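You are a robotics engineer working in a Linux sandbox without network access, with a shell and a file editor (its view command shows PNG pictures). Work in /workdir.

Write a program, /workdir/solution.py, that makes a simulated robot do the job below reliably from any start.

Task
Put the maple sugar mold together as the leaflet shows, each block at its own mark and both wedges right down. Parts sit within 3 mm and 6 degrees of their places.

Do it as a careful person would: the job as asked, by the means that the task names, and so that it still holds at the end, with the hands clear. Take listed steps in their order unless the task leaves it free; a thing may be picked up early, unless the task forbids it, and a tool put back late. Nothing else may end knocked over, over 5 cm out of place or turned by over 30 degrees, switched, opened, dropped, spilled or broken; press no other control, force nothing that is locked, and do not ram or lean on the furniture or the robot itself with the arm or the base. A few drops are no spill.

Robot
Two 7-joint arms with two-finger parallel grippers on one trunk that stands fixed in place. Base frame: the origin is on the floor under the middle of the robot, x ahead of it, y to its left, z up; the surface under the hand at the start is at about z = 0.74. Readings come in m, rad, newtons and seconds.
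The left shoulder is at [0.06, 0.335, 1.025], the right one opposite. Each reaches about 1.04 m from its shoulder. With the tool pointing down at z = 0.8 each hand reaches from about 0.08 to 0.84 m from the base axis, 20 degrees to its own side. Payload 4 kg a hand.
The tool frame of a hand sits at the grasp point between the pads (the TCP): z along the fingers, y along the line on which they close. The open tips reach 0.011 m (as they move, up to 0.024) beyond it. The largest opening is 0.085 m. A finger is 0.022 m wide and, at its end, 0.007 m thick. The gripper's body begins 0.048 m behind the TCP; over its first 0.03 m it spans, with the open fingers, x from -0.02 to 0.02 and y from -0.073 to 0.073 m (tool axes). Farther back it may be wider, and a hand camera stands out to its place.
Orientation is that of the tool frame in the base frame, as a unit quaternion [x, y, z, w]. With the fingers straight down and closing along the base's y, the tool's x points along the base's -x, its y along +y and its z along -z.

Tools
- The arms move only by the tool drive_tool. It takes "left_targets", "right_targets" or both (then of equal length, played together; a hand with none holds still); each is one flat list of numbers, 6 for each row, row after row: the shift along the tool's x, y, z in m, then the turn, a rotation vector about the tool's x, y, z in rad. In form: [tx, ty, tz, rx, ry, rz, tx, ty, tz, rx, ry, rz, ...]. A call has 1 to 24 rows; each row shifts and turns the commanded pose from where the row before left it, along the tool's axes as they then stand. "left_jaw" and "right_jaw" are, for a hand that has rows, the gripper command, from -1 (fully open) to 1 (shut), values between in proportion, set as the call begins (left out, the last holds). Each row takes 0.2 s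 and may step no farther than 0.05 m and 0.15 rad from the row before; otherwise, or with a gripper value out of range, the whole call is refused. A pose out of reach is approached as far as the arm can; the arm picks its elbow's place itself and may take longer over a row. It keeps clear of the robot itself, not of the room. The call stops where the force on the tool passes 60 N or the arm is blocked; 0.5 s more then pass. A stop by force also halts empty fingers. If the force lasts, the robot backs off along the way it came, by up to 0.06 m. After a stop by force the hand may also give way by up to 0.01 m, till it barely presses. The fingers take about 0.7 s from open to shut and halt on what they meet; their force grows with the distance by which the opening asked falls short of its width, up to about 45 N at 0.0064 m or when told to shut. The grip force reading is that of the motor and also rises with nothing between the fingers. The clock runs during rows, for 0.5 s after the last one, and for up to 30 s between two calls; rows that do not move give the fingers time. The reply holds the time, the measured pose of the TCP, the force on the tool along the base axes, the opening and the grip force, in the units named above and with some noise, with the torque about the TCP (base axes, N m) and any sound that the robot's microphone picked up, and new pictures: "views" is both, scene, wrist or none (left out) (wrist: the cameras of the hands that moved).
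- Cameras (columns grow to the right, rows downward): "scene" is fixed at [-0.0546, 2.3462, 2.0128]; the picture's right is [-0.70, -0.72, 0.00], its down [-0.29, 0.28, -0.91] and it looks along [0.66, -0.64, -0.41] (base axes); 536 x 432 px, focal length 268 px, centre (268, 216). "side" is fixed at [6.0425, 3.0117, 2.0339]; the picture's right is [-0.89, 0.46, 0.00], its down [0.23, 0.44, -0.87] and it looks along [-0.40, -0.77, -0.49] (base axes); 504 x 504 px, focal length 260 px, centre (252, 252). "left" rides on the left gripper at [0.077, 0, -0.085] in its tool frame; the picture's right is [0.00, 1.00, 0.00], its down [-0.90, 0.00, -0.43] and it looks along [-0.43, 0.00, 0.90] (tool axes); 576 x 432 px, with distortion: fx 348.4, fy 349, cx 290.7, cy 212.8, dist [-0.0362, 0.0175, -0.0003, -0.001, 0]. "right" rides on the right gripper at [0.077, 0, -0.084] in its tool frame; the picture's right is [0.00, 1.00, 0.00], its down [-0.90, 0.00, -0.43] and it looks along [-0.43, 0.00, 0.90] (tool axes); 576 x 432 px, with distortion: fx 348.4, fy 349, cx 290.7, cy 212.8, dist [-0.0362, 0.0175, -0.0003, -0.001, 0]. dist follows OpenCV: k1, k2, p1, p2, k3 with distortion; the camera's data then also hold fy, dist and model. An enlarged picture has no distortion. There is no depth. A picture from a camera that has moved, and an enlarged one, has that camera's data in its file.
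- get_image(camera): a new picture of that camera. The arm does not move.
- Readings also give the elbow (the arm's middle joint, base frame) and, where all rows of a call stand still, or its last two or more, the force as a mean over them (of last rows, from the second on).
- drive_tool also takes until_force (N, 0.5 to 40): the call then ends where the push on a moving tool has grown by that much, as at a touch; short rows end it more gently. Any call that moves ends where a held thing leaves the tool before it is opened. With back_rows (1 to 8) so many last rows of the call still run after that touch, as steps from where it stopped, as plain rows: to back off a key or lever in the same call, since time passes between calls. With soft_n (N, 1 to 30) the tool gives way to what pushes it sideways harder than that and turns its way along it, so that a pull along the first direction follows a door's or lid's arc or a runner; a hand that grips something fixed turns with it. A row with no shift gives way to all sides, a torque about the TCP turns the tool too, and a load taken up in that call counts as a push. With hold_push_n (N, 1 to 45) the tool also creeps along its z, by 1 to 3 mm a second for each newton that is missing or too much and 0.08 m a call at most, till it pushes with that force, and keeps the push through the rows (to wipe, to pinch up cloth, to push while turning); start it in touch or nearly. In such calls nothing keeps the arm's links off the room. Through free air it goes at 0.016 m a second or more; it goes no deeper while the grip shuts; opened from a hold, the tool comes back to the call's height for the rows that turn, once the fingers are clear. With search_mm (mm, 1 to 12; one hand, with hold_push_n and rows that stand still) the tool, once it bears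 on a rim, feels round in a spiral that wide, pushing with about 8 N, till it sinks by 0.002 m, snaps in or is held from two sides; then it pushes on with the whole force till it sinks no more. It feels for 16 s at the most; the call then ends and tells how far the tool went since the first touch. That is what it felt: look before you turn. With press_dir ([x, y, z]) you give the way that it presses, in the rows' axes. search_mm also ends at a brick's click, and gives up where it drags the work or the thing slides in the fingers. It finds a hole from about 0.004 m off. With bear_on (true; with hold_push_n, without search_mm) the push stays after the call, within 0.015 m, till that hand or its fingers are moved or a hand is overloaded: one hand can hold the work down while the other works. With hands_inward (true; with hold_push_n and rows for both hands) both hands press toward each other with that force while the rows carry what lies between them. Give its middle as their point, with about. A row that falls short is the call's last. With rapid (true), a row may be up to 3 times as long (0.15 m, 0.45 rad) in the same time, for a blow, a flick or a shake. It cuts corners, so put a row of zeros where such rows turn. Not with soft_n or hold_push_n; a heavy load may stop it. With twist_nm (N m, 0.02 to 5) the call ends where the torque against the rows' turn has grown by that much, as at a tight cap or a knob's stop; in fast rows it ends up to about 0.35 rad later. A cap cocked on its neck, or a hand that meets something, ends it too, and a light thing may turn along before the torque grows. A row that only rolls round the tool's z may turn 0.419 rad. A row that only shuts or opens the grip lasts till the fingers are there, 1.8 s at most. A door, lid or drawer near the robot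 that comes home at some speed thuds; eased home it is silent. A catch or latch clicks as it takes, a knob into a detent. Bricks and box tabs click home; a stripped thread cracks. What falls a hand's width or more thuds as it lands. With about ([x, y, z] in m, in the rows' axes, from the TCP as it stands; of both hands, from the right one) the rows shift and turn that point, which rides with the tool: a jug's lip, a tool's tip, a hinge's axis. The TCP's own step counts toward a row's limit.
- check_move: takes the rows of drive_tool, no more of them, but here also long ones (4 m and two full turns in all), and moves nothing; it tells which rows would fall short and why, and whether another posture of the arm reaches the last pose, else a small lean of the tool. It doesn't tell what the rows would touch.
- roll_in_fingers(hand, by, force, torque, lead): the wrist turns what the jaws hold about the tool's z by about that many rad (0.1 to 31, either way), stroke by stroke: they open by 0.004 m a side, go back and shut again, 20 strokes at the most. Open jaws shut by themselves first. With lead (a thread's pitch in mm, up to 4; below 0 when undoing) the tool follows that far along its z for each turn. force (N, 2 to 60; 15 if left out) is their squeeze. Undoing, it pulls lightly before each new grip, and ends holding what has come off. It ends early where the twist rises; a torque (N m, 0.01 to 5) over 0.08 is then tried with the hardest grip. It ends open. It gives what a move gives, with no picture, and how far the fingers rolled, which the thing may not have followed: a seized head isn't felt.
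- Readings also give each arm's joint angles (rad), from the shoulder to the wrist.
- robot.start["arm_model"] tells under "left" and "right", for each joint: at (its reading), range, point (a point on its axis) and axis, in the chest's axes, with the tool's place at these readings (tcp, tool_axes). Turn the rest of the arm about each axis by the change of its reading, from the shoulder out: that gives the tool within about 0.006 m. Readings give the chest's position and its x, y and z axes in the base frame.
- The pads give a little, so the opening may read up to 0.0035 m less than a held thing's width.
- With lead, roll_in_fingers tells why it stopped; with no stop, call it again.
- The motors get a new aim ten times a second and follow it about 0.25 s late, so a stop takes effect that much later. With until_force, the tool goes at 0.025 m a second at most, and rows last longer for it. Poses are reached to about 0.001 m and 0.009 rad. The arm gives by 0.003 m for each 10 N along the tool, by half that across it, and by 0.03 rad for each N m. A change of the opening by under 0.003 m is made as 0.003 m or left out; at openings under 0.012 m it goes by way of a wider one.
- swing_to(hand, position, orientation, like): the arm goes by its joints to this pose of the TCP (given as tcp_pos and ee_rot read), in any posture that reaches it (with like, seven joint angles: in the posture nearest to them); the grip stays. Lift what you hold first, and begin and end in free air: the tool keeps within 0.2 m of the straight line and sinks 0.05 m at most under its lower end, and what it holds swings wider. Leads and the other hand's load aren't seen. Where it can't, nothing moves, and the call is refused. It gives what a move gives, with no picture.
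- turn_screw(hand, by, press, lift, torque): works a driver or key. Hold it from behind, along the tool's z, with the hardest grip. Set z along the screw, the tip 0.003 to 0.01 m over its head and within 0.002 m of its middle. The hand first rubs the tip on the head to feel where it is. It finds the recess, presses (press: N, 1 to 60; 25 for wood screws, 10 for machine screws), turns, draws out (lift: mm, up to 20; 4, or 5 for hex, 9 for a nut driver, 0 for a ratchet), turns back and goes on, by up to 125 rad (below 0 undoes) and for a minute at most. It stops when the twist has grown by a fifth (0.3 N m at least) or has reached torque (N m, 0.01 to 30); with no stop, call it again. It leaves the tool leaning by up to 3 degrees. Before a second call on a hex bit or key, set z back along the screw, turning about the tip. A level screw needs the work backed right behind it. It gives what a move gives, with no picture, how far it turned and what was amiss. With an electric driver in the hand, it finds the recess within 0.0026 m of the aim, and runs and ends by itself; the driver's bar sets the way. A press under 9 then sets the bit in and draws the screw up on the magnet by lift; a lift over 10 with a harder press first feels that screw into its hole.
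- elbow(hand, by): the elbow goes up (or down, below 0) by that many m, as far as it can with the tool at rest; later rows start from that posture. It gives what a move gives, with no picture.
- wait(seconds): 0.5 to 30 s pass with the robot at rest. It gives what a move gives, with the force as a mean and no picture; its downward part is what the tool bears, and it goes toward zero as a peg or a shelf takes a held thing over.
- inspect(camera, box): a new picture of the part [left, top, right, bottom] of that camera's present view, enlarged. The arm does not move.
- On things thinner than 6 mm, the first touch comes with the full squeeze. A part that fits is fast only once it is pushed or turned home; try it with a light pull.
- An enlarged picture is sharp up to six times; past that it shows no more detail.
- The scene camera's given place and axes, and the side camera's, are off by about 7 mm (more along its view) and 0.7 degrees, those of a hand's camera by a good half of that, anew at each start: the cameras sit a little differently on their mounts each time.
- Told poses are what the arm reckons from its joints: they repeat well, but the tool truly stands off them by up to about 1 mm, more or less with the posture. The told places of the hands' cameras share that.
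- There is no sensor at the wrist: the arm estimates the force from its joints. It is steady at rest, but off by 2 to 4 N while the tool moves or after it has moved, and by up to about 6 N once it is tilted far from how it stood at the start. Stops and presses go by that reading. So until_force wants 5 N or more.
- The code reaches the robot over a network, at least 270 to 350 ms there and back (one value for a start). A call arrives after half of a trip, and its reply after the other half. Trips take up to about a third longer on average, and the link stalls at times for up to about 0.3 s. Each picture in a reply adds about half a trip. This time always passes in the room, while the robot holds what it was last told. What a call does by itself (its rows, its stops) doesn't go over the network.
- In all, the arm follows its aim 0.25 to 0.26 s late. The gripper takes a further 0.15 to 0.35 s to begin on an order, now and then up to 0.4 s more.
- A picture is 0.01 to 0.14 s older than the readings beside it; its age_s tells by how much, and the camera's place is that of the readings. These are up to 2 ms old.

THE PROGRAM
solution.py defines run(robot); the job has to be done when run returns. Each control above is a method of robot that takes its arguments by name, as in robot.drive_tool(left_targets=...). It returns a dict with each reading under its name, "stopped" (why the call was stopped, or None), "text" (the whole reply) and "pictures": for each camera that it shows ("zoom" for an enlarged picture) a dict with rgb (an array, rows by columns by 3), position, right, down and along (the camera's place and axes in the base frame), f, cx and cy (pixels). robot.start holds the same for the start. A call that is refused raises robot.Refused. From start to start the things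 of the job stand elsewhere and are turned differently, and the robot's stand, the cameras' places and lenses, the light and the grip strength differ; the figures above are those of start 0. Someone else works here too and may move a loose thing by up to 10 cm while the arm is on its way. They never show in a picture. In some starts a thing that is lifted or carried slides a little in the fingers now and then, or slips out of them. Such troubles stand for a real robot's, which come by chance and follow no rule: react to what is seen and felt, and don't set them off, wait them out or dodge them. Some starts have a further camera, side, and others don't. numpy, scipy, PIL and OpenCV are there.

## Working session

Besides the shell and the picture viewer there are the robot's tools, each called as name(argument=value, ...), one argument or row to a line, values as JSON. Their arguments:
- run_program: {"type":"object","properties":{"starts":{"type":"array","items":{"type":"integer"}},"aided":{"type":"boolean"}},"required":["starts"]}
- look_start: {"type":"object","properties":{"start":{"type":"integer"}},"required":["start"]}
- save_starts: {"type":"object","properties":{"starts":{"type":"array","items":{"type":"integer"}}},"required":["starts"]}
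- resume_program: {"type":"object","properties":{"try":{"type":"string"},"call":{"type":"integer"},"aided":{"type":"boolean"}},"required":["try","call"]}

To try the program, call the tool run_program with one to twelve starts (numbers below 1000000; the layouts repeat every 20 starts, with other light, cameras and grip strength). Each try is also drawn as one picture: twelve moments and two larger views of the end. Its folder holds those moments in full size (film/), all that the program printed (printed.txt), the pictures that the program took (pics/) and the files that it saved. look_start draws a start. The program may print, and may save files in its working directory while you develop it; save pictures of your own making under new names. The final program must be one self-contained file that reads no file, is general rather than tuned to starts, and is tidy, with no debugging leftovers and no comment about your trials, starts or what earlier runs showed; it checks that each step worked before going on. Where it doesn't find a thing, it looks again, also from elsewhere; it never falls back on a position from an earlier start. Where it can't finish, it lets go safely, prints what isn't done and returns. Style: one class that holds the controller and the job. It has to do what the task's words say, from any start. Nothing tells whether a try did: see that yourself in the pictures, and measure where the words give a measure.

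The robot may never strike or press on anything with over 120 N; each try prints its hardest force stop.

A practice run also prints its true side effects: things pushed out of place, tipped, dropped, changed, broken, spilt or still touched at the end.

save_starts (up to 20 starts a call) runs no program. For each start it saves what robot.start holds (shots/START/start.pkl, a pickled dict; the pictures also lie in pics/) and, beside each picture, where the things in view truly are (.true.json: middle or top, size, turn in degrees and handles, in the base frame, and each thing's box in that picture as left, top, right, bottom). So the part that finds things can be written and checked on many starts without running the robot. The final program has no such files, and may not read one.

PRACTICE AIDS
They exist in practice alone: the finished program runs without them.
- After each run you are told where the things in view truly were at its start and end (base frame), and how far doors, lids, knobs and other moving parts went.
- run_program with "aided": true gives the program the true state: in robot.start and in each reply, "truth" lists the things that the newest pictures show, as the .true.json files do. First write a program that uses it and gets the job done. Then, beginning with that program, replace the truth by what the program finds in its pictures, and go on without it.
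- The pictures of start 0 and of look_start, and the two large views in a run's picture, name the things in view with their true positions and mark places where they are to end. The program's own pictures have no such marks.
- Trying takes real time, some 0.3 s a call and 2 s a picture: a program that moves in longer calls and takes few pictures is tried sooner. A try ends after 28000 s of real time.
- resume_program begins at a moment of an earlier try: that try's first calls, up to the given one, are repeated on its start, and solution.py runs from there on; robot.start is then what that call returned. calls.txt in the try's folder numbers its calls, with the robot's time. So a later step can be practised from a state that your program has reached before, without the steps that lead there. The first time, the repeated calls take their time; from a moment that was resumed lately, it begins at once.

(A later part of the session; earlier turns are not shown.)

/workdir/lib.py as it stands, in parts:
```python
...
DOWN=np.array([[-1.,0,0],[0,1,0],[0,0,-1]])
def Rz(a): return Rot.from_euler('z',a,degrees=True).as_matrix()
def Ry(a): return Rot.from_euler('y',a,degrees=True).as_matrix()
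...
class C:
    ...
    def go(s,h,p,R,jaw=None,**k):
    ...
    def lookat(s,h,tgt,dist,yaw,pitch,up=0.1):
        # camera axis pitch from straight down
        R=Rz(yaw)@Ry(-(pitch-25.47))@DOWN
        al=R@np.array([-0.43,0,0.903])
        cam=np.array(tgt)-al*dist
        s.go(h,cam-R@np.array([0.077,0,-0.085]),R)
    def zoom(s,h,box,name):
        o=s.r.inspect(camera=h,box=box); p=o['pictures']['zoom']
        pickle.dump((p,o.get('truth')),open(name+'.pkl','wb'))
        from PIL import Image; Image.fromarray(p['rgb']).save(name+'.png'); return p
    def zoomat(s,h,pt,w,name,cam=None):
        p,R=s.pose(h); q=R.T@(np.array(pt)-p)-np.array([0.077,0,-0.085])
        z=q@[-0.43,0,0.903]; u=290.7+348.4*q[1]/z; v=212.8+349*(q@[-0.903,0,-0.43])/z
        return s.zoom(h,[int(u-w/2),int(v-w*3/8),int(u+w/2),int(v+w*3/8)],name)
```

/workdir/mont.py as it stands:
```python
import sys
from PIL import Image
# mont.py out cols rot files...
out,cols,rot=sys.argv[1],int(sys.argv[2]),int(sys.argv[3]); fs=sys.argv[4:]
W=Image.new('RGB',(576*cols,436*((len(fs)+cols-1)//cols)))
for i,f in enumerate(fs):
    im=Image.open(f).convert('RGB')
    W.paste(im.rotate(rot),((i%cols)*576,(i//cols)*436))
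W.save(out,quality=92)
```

View /workdir/pics/a.jpg

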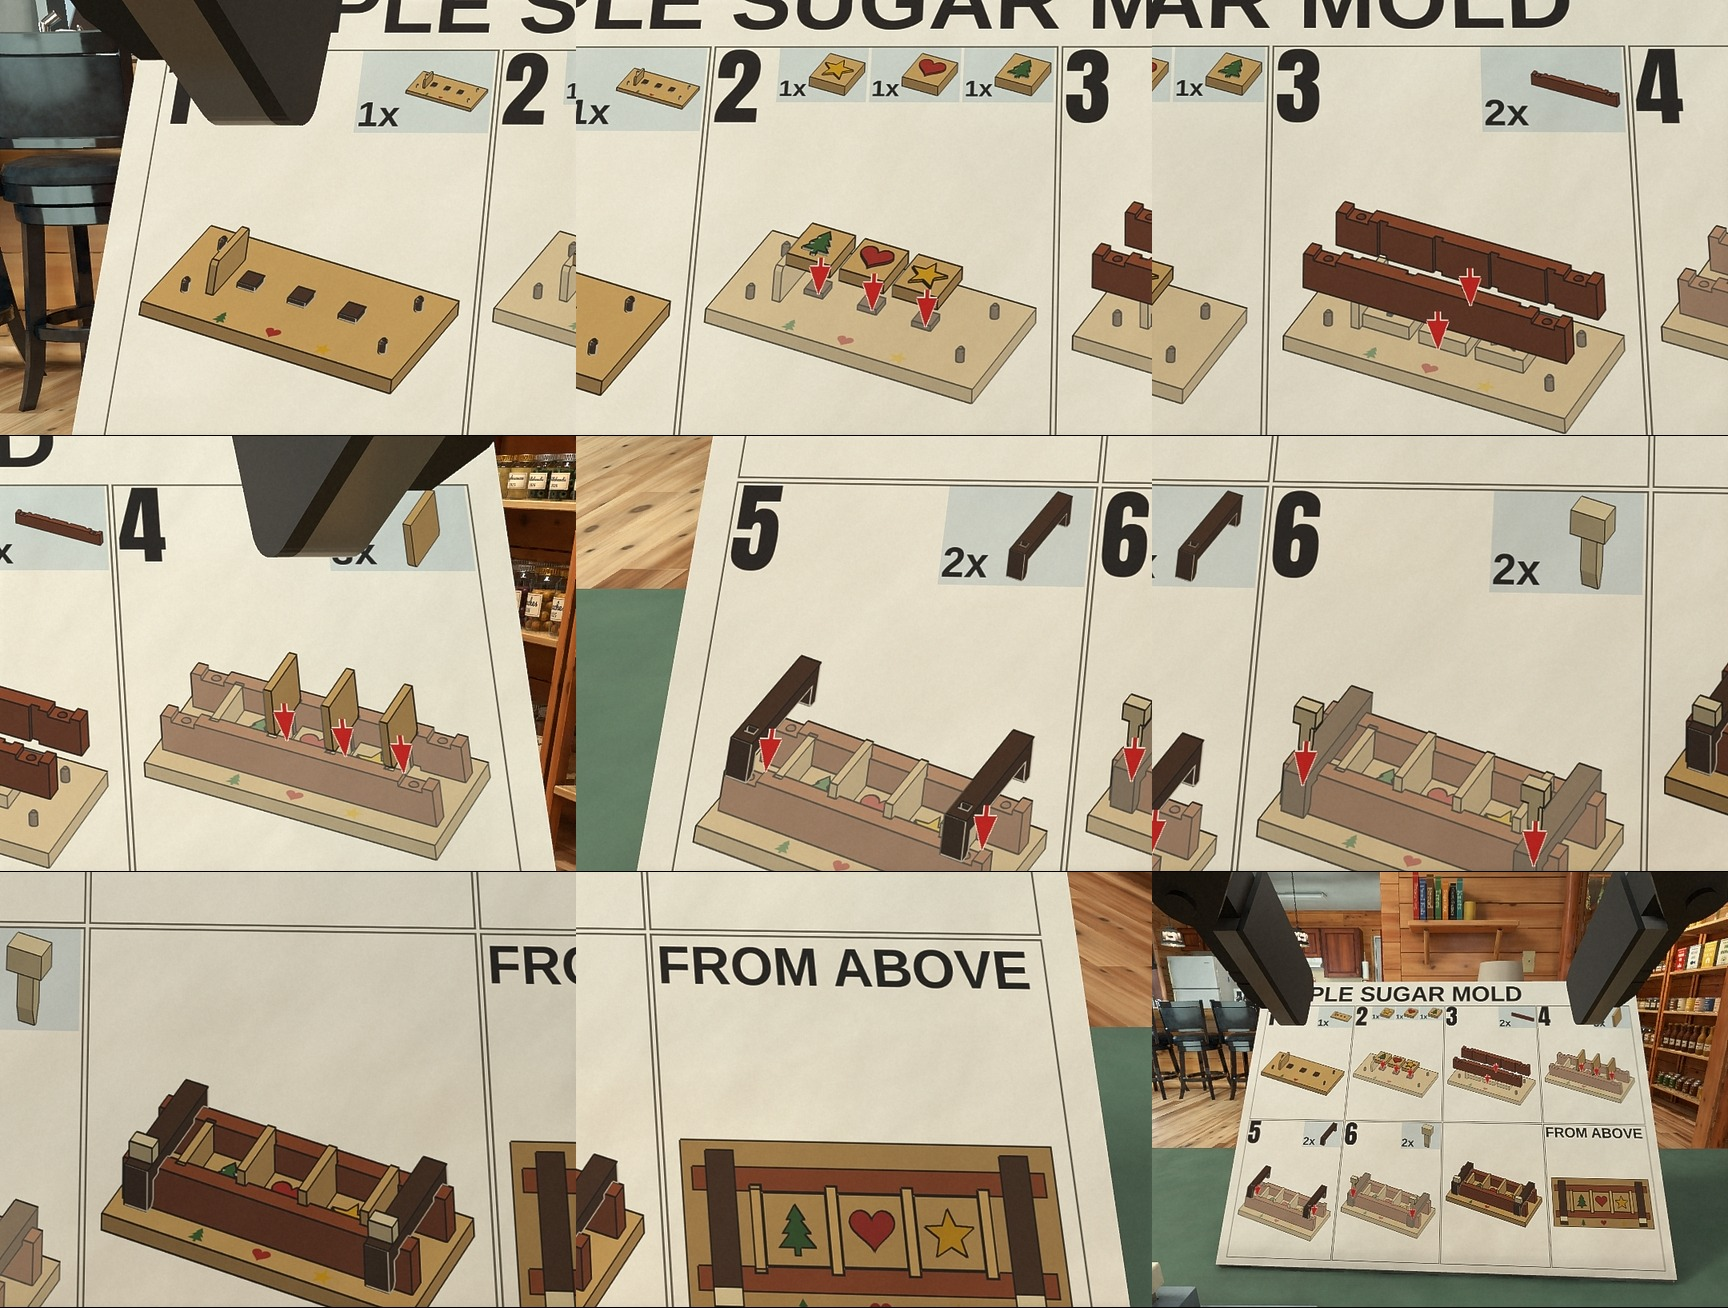

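View /workdir/pics/b.jpg

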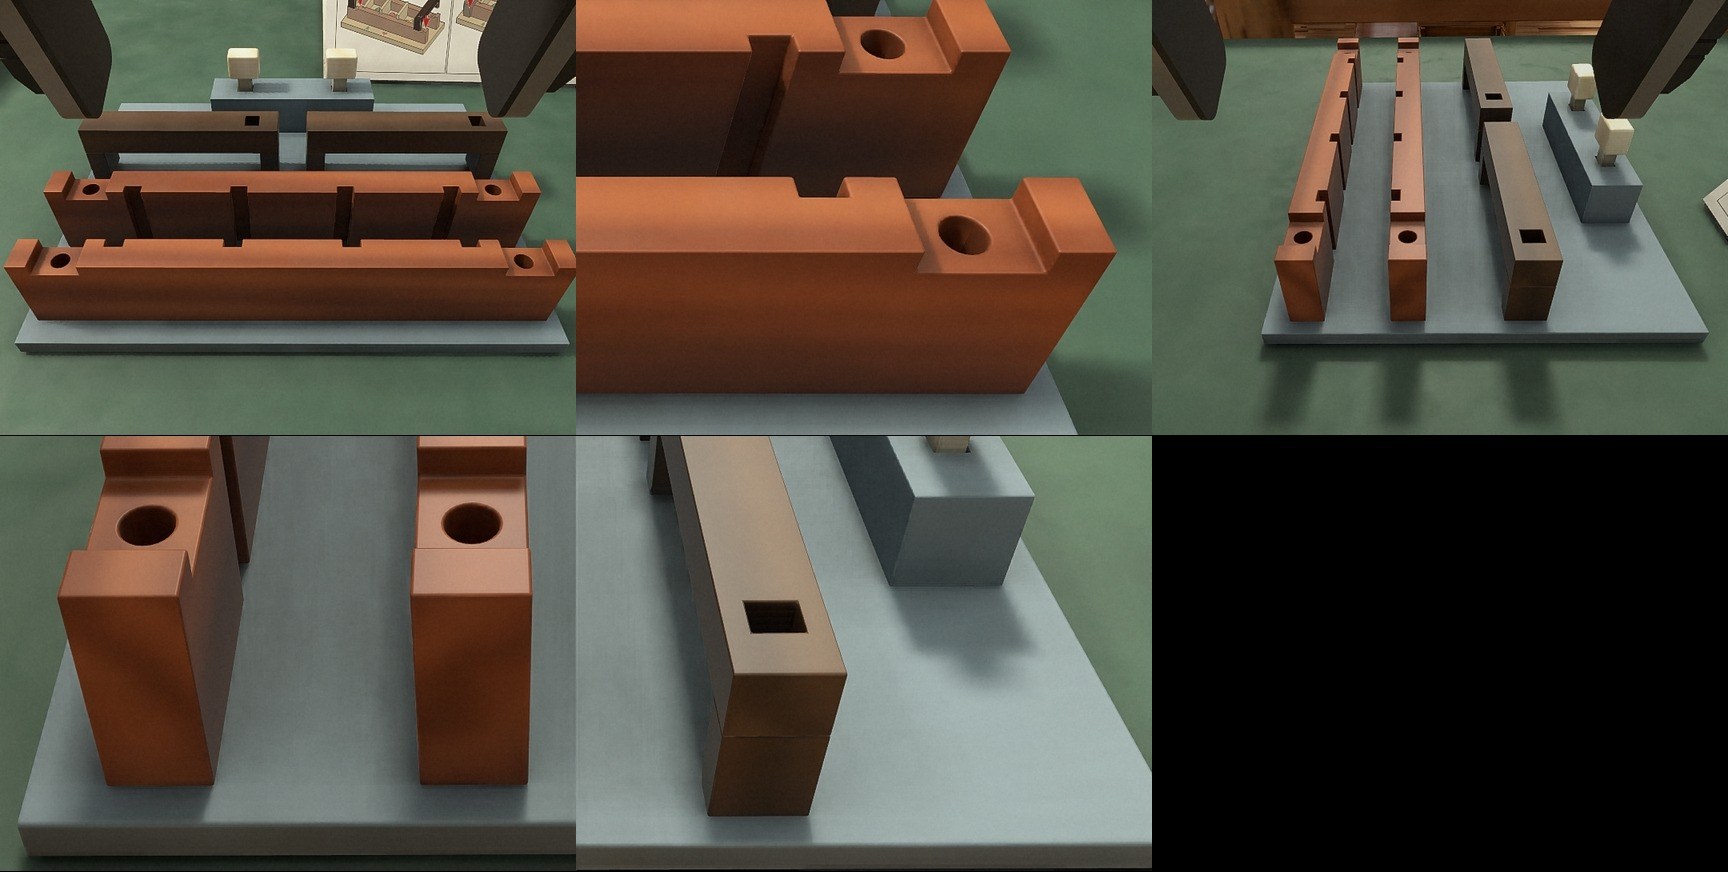

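```bash
cd /workdir; python3 - <<'E'
s=open('lib.py').read()
s=s.replace("return s.zoom(h,[int(u-w/2)","u=min(max(u,w/2),576-w/2); v=min(max(v,w*3/8),432-w*3/8)\n        return s.zoom(h,[int(u-w/2)")
open('lib.py','w').write(s)
E
cat > tail.py <<'E'
def jaw(c,h,w):
    c.o=c.r.drive_tool(**{h+'_targets':[0.]*6,h+'_jaw':float(np.clip(1-2*w/0.085,-1,1))})
    print('jaw',h,w,c.o[h+'_finger_gap'],c.o[h+'_grasp_force'],c.o['t'],c.o[h+'_tcp_pos'])
def run(robot):
    c=C(robot)
    c.go('right',[0.45,-0.4,1.0],DOWN)
    for k,(yaw,pit) in enumerate(((0,20),(-90,45),(-60,20),(-150,35))):
        c.lookat('left',[0.5,0.0,0.77],0.30,yaw,pit)
        c.zoomat('left',[0.5,0.0,0.77],440,'b%d'%k)
        if k==1:
            c.zoomat('left',[0.58,0.0,0.77],160,'b1a')
            c.zoomat('left',[0.42,0.0,0.77],160,'b1b')
    c.go('left',[0.45,0.3,1.0],DOWN)
    c.lookat('right',[0.58,-0.3,0.77],0.28,60,55)
    c.zoomat('right',[0.58,-0.3,0.77],300,'d0')
    c.lookat('right',[0.60,-0.3,0.77],0.22,0,15)
    c.zoomat('right',[0.60,-0.3,0.77],300,'d1')
    # star block
    R=Rz(45)@DOWN
    c.go('right',[0.525,-0.304,0.83],R)
    jaw(c,'right',0.07)
    c.go('right',[0.525,-0.304,0.769],R)
    robot.get_image(camera='right')
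    jaw(c,'right',0.0)
    c.go('right',[0.525,-0.304,0.9],R)
    robot.get_image(camera='right')
    c.go('right',[0.5,-0.05,0.95],Rz(90)@Ry(-90)@DOWN)
    c.lookat('left',[0.5,-0.05,0.95],0.24,-90,75)
    c.zoomat('left',[0.5,-0.05,0.95],130,'u0')
    c.lookat('left',[0.5,-0.05,0.95],0.24,-60,60)
    c.zoomat('left',[0.5,-0.05,0.95],130,'u1')
    c.go('left',[0.45,0.3,1.0],DOWN)
    c.go('right',[0.525,-0.304,0.9],R)
    c.go('right',[0.525,-0.304,0.77],R)
    jaw(c,'right',0.07)
    c.go('right',[0.525,-0.304,0.95],R)
    # wedge
    c.go('left',[0.683,0.284,0.87],DOWN)
    for w in (0.06,0.05,0.04,0.03,0.02,0.04): jaw(c,'left',w)
    c.go('left',[0.683,0.284,0.808],DOWN)
    robot.get_image(camera='left')
    jaw(c,'left',0)
    c.go('left',[0.683,0.284,0.9],DOWN)
    robot.get_image(camera='left')
    c.go('left',[0.55,0.05,0.92],DOWN)
    c.lookat('right',[0.55,0.05,0.9],0.26,90,70)
    c.zoomat('right',[0.55,0.05,0.9],120,'w0')
    c.go('left',[0.55,0.05,0.92],Rz(-90)@DOWN)
    c.zoomat('right',[0.55,0.05,0.9],120,'w1')
    c.go('left',[0.55,0.05,0.92],Rz(-45)@DOWN)
    c.zoomat('right',[0.55,0.05,0.9],120,'w2')
    c.zoom('right',[0,0,576,432],'g0')
E
cat lib.py tail.py > solution.py
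```

```text
(no output)
```

run_program(
  starts=[0],
  aided=true,
)

```text
start 0: the program ran to its end; ended at 89 s after 53 calls; force stops 0; side effects: sm key1 is still touched; picture: runs/004_start0/film.png
truly, at the start (base frame, m): mold base middle [0.504, -0.006, 0.771], turned -180.0 degrees; tree block middle [0.413, -0.384, 0.749], turned 95.0 degrees; heart block middle [0.522, -0.175, 0.756], turned -85.0 degrees; star block middle [0.525, -0.304, 0.76], turned 45.0 degrees; divider middle [0.61, -0.245, 0.783], turned -90.0 degrees; divider middle [0.61, -0.305, 0.783], turned -90.0 degrees; divider middle [0.61, -0.365, 0.783], turned -90.0 degrees; mold side middle [0.508, 0.32, 0.773], turned -90.0 degrees; yoke middle [0.62, 0.391, 0.773], turned 0.0 degrees; wedge middle [0.683, 0.354, 0.781], turned -90.0 degrees; mold side middle [0.56, 0.32, 0.773], turned 90.0 degrees; yoke middle [0.62, 0.247, 0.773], turned 0.0 degrees; wedge middle [0.683, 0.284, 0.781], turned -90.0 degrees; mold print board middle [0.565, -0.305, 0.752], turned -90.0 degrees; mold frame board middle [0.598, 0.32, 0.76], turned -90.0 degrees; sugar mold leaflet middle [0.847, 0.077, 0.873], turned -92.0 degrees
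truly, at the end (base frame, m): mold base middle [0.504, -0.006, 0.771], turned -180.0 degrees; heart block middle [0.522, -0.175, 0.756], turned -85.0 degrees; divider middle [0.61, -0.245, 0.783], turned -90.0 degrees; mold side middle [0.508, 0.32, 0.773], turned -90.0 degrees; yoke middle [0.62, 0.391, 0.773], turned 0.0 degrees; wedge middle [0.683, 0.354, 0.781], turned -90.0 degrees; mold side middle [0.56, 0.32, 0.773], turned 90.0 degrees; yoke middle [0.62, 0.247, 0.773], turned 0.0 degrees; wedge middle [0.55, 0.051, 0.892], turned -135.0 degrees; mold print board middle [0.565, -0.305, 0.752], turned -90.0 degrees; sugar mold leaflet middle [0.847, 0.077, 0.873], turned -92.0 degrees; mold frame board middle [0.598, 0.32, 0.76], turned -90.0 degrees
0.3  1.  ] err [0.5 0.6 0.4] [-0.11  0.   -0.23] None 18.8 [0.0, -0.3, 0.6]
go right [ 0.5198 -0.4043  0.8946] err [-14.5   0.7  20.8] [ -3.19   5.16 -11.5 ] None 22.6 [-0.3, 1.5, -1.1]
go right [ 0.6033 -0.3     0.885 ] err [0.6 0.8 1.1] [ 0.35 -0.03  0.08] None 25.9 [-1.0, 1.5, 2.1]
go right [ 0.525 -0.304  0.83 ] err [-0.4 -0.5  0.5] [-0.11 -0.04  0.13] None 28.6 [0.2, 1.5, 0.1]
jaw right 0.07 0.0705 0.0 30.3 [0.5248, -0.3043, 0.8304]
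go right [ 0.525 -0.304  0.769] err [ 0.2 -0.2 -1.2] [-0.12 -0.3   0.03] None 31.6 [-1.2, 0.0, 0.2]
jaw right 0.0 0.0535 43.9 34.1 [0.5254, -0.3035, 0.7717]
go right [ 0.525 -0.304  0.9  ] err [ 0.7 -0.5 -4.2] [-0.15  0.06  0.03] None 36.5 [-1.8, 1.2, 0.1]
go right [ 0.5  -0.05  0.95] err [  11.8 -118.1  -24.3] [-39.41  16.35 -16.23] None 40.9 [3.1, 0.8, -0.5]
go left [0.5    0.0672 1.0156] err [-6.2 24.  -3.1] [4.18 4.38 8.53] None 44.7 [-0.7, -0.6, -0.6]
go left [0.4519 0.0334 1.0437] err [0.3 0.3 0.9] [ 0.18 -0.69  0.53] None 46.9 [0.0, 0.8, 0.0]
go left [0.45 0.3  1.  ] err [ 0.5  0.9 -0.8] [-0.34  0.34 -0.34] None 50.2 [0.5, 0.1, -0.5]
go right [ 0.525 -0.304  0.9  ] err [0.3 0.1 0.2] [-0.11 -0.04  0.03] None 52.6 [-0.8, 1.4, 0.3]
go right [ 0.525 -0.304  0.77 ] err [-0.6  1.   4.6] [0.11 0.04 0.03] None 54.2 [-3.7, 0.6, 11.6]
jaw right 0.07 0.0705 0.0 56.6 [0.5246, -0.303, 0.7747]
go right [ 0.525 -0.304  0.95 ] err [-0.1 -0.2 -3.8] [ 0.04 -0.11  0.03] None 58.6 [-0.8, 1.5, 1.0]
go left [0.683 0.284 0.87 ] err [-0.2 -0.2  0.3] [ 0.    0.34 -0.23] None 61.7 [-0.2, 1.8, -0.3]
jaw left 0.06 0.0605 0.0 64.1 [0.6826, 0.284, 0.8695]
jaw left 0.05 0.0505 0.0 65.5 [0.6826, 0.2839, 0.8695]
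jaw left 0.04 0.0405 0.1 67.0 [0.6826, 0.2839, 0.8695]
jaw left 0.03 0.0305 0.1 68.5 [0.6826, 0.2839, 0.8695]
jaw left 0.02 0.0205 0.1 69.9 [0.6826, 0.2839, 0.8695]
jaw left 0.04 0.0405 0.0 71.4 [0.6826, 0.2839, 0.8695]
go left [0.683 0.284 0.808] err [-0.1  0.1  0.7] [ 0.   -0.23  0.11] None 72.7 [0.3, 0.8, 0.4]
jaw left 0 0.022 44.8 74.7 [0.6829, 0.2836, 0.8083]
go left [0.683 0.284 0.9  ] err [ 0.2 -0.2  0.3] [ 0.   -0.23  0.11] None 76.2 [0.4, 0.5, -0.2]
go left [0.55 0.05 0.92] err [-0.3  1.1  0.8] [-0.23  0.11 -0.11] None 78.9 [0.0, 1.1, 0.1]
go right [ 0.55   -0.0798  0.9824] err [ -11.6 -104.   -16.8] [-19.58   8.19 -20.21] None 81.2 [0.1, 0.2, 0.9]
go left [0.55 0.05 0.92] err [-0.3 -0.5  0.2] [ 0.16  0.   20.11] None 85.0 [0.0, -0.5, 0.6]
go left [0.55 0.05 0.92] err [ 0.6  0.9 -0.2] [-0.02  0.26 -0.03] None 87.3 [-0.3, 0.1, 0.0]
```

```bash
cd /workdir; R=runs/004_start0; head -6 $R/printed.txt; python3 mont.py pics/a.jpg 3 180 $R/b0.png $R/b1.png $R/b2.png $R/b3.png $R/b1a.png $R/b1b.png $R/d0.png $R/d1.png $R/u0.png;  python3 mont.py pics/b.jpg 3 180 $R/u1.png $R/w[012].png $R/g0.png $(ls $R/pics/*right.png $R/pics/*left.png | grep -v 000_)
```

```text
go right [ 0.45 -0.4   1.  ] err [ 0.8  0.4 -0.7] [0. 0. 0.] None 2.3 [-1.7, 1.4, -0.4]
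go left [0.466 0.    0.96 ] err [ 0.  -0.5 -0.4] [0.   0.15 0.  ] None 4.6 [0.3, 0.3, 0.6]
go left [0.5    0.1112 0.9278] err [ -3.7 -10.9   3.2] [2.14 1.8  9.  ] None 9.3 [-0.7, 0.1, 0.1]
go left [0.483  0.0295 0.96  ] err [-0.9  0.4  0.7] [-0.09  0.27  0.05] None 12.9 [0.5, 0.3, -0.7]
go left [0.5711 0.041  0.9447] err [-73.   -9.4  13.1] [12.86 -3.38 72.61] None 15.2 [-0.4, -0.4, -0.7]
go left [0.45 0.3  1.  ] err [0.5 0.6 0.4] [-0.11  0.   -0.23] None 18.8 [0.0, -0.3, 0.6]
```

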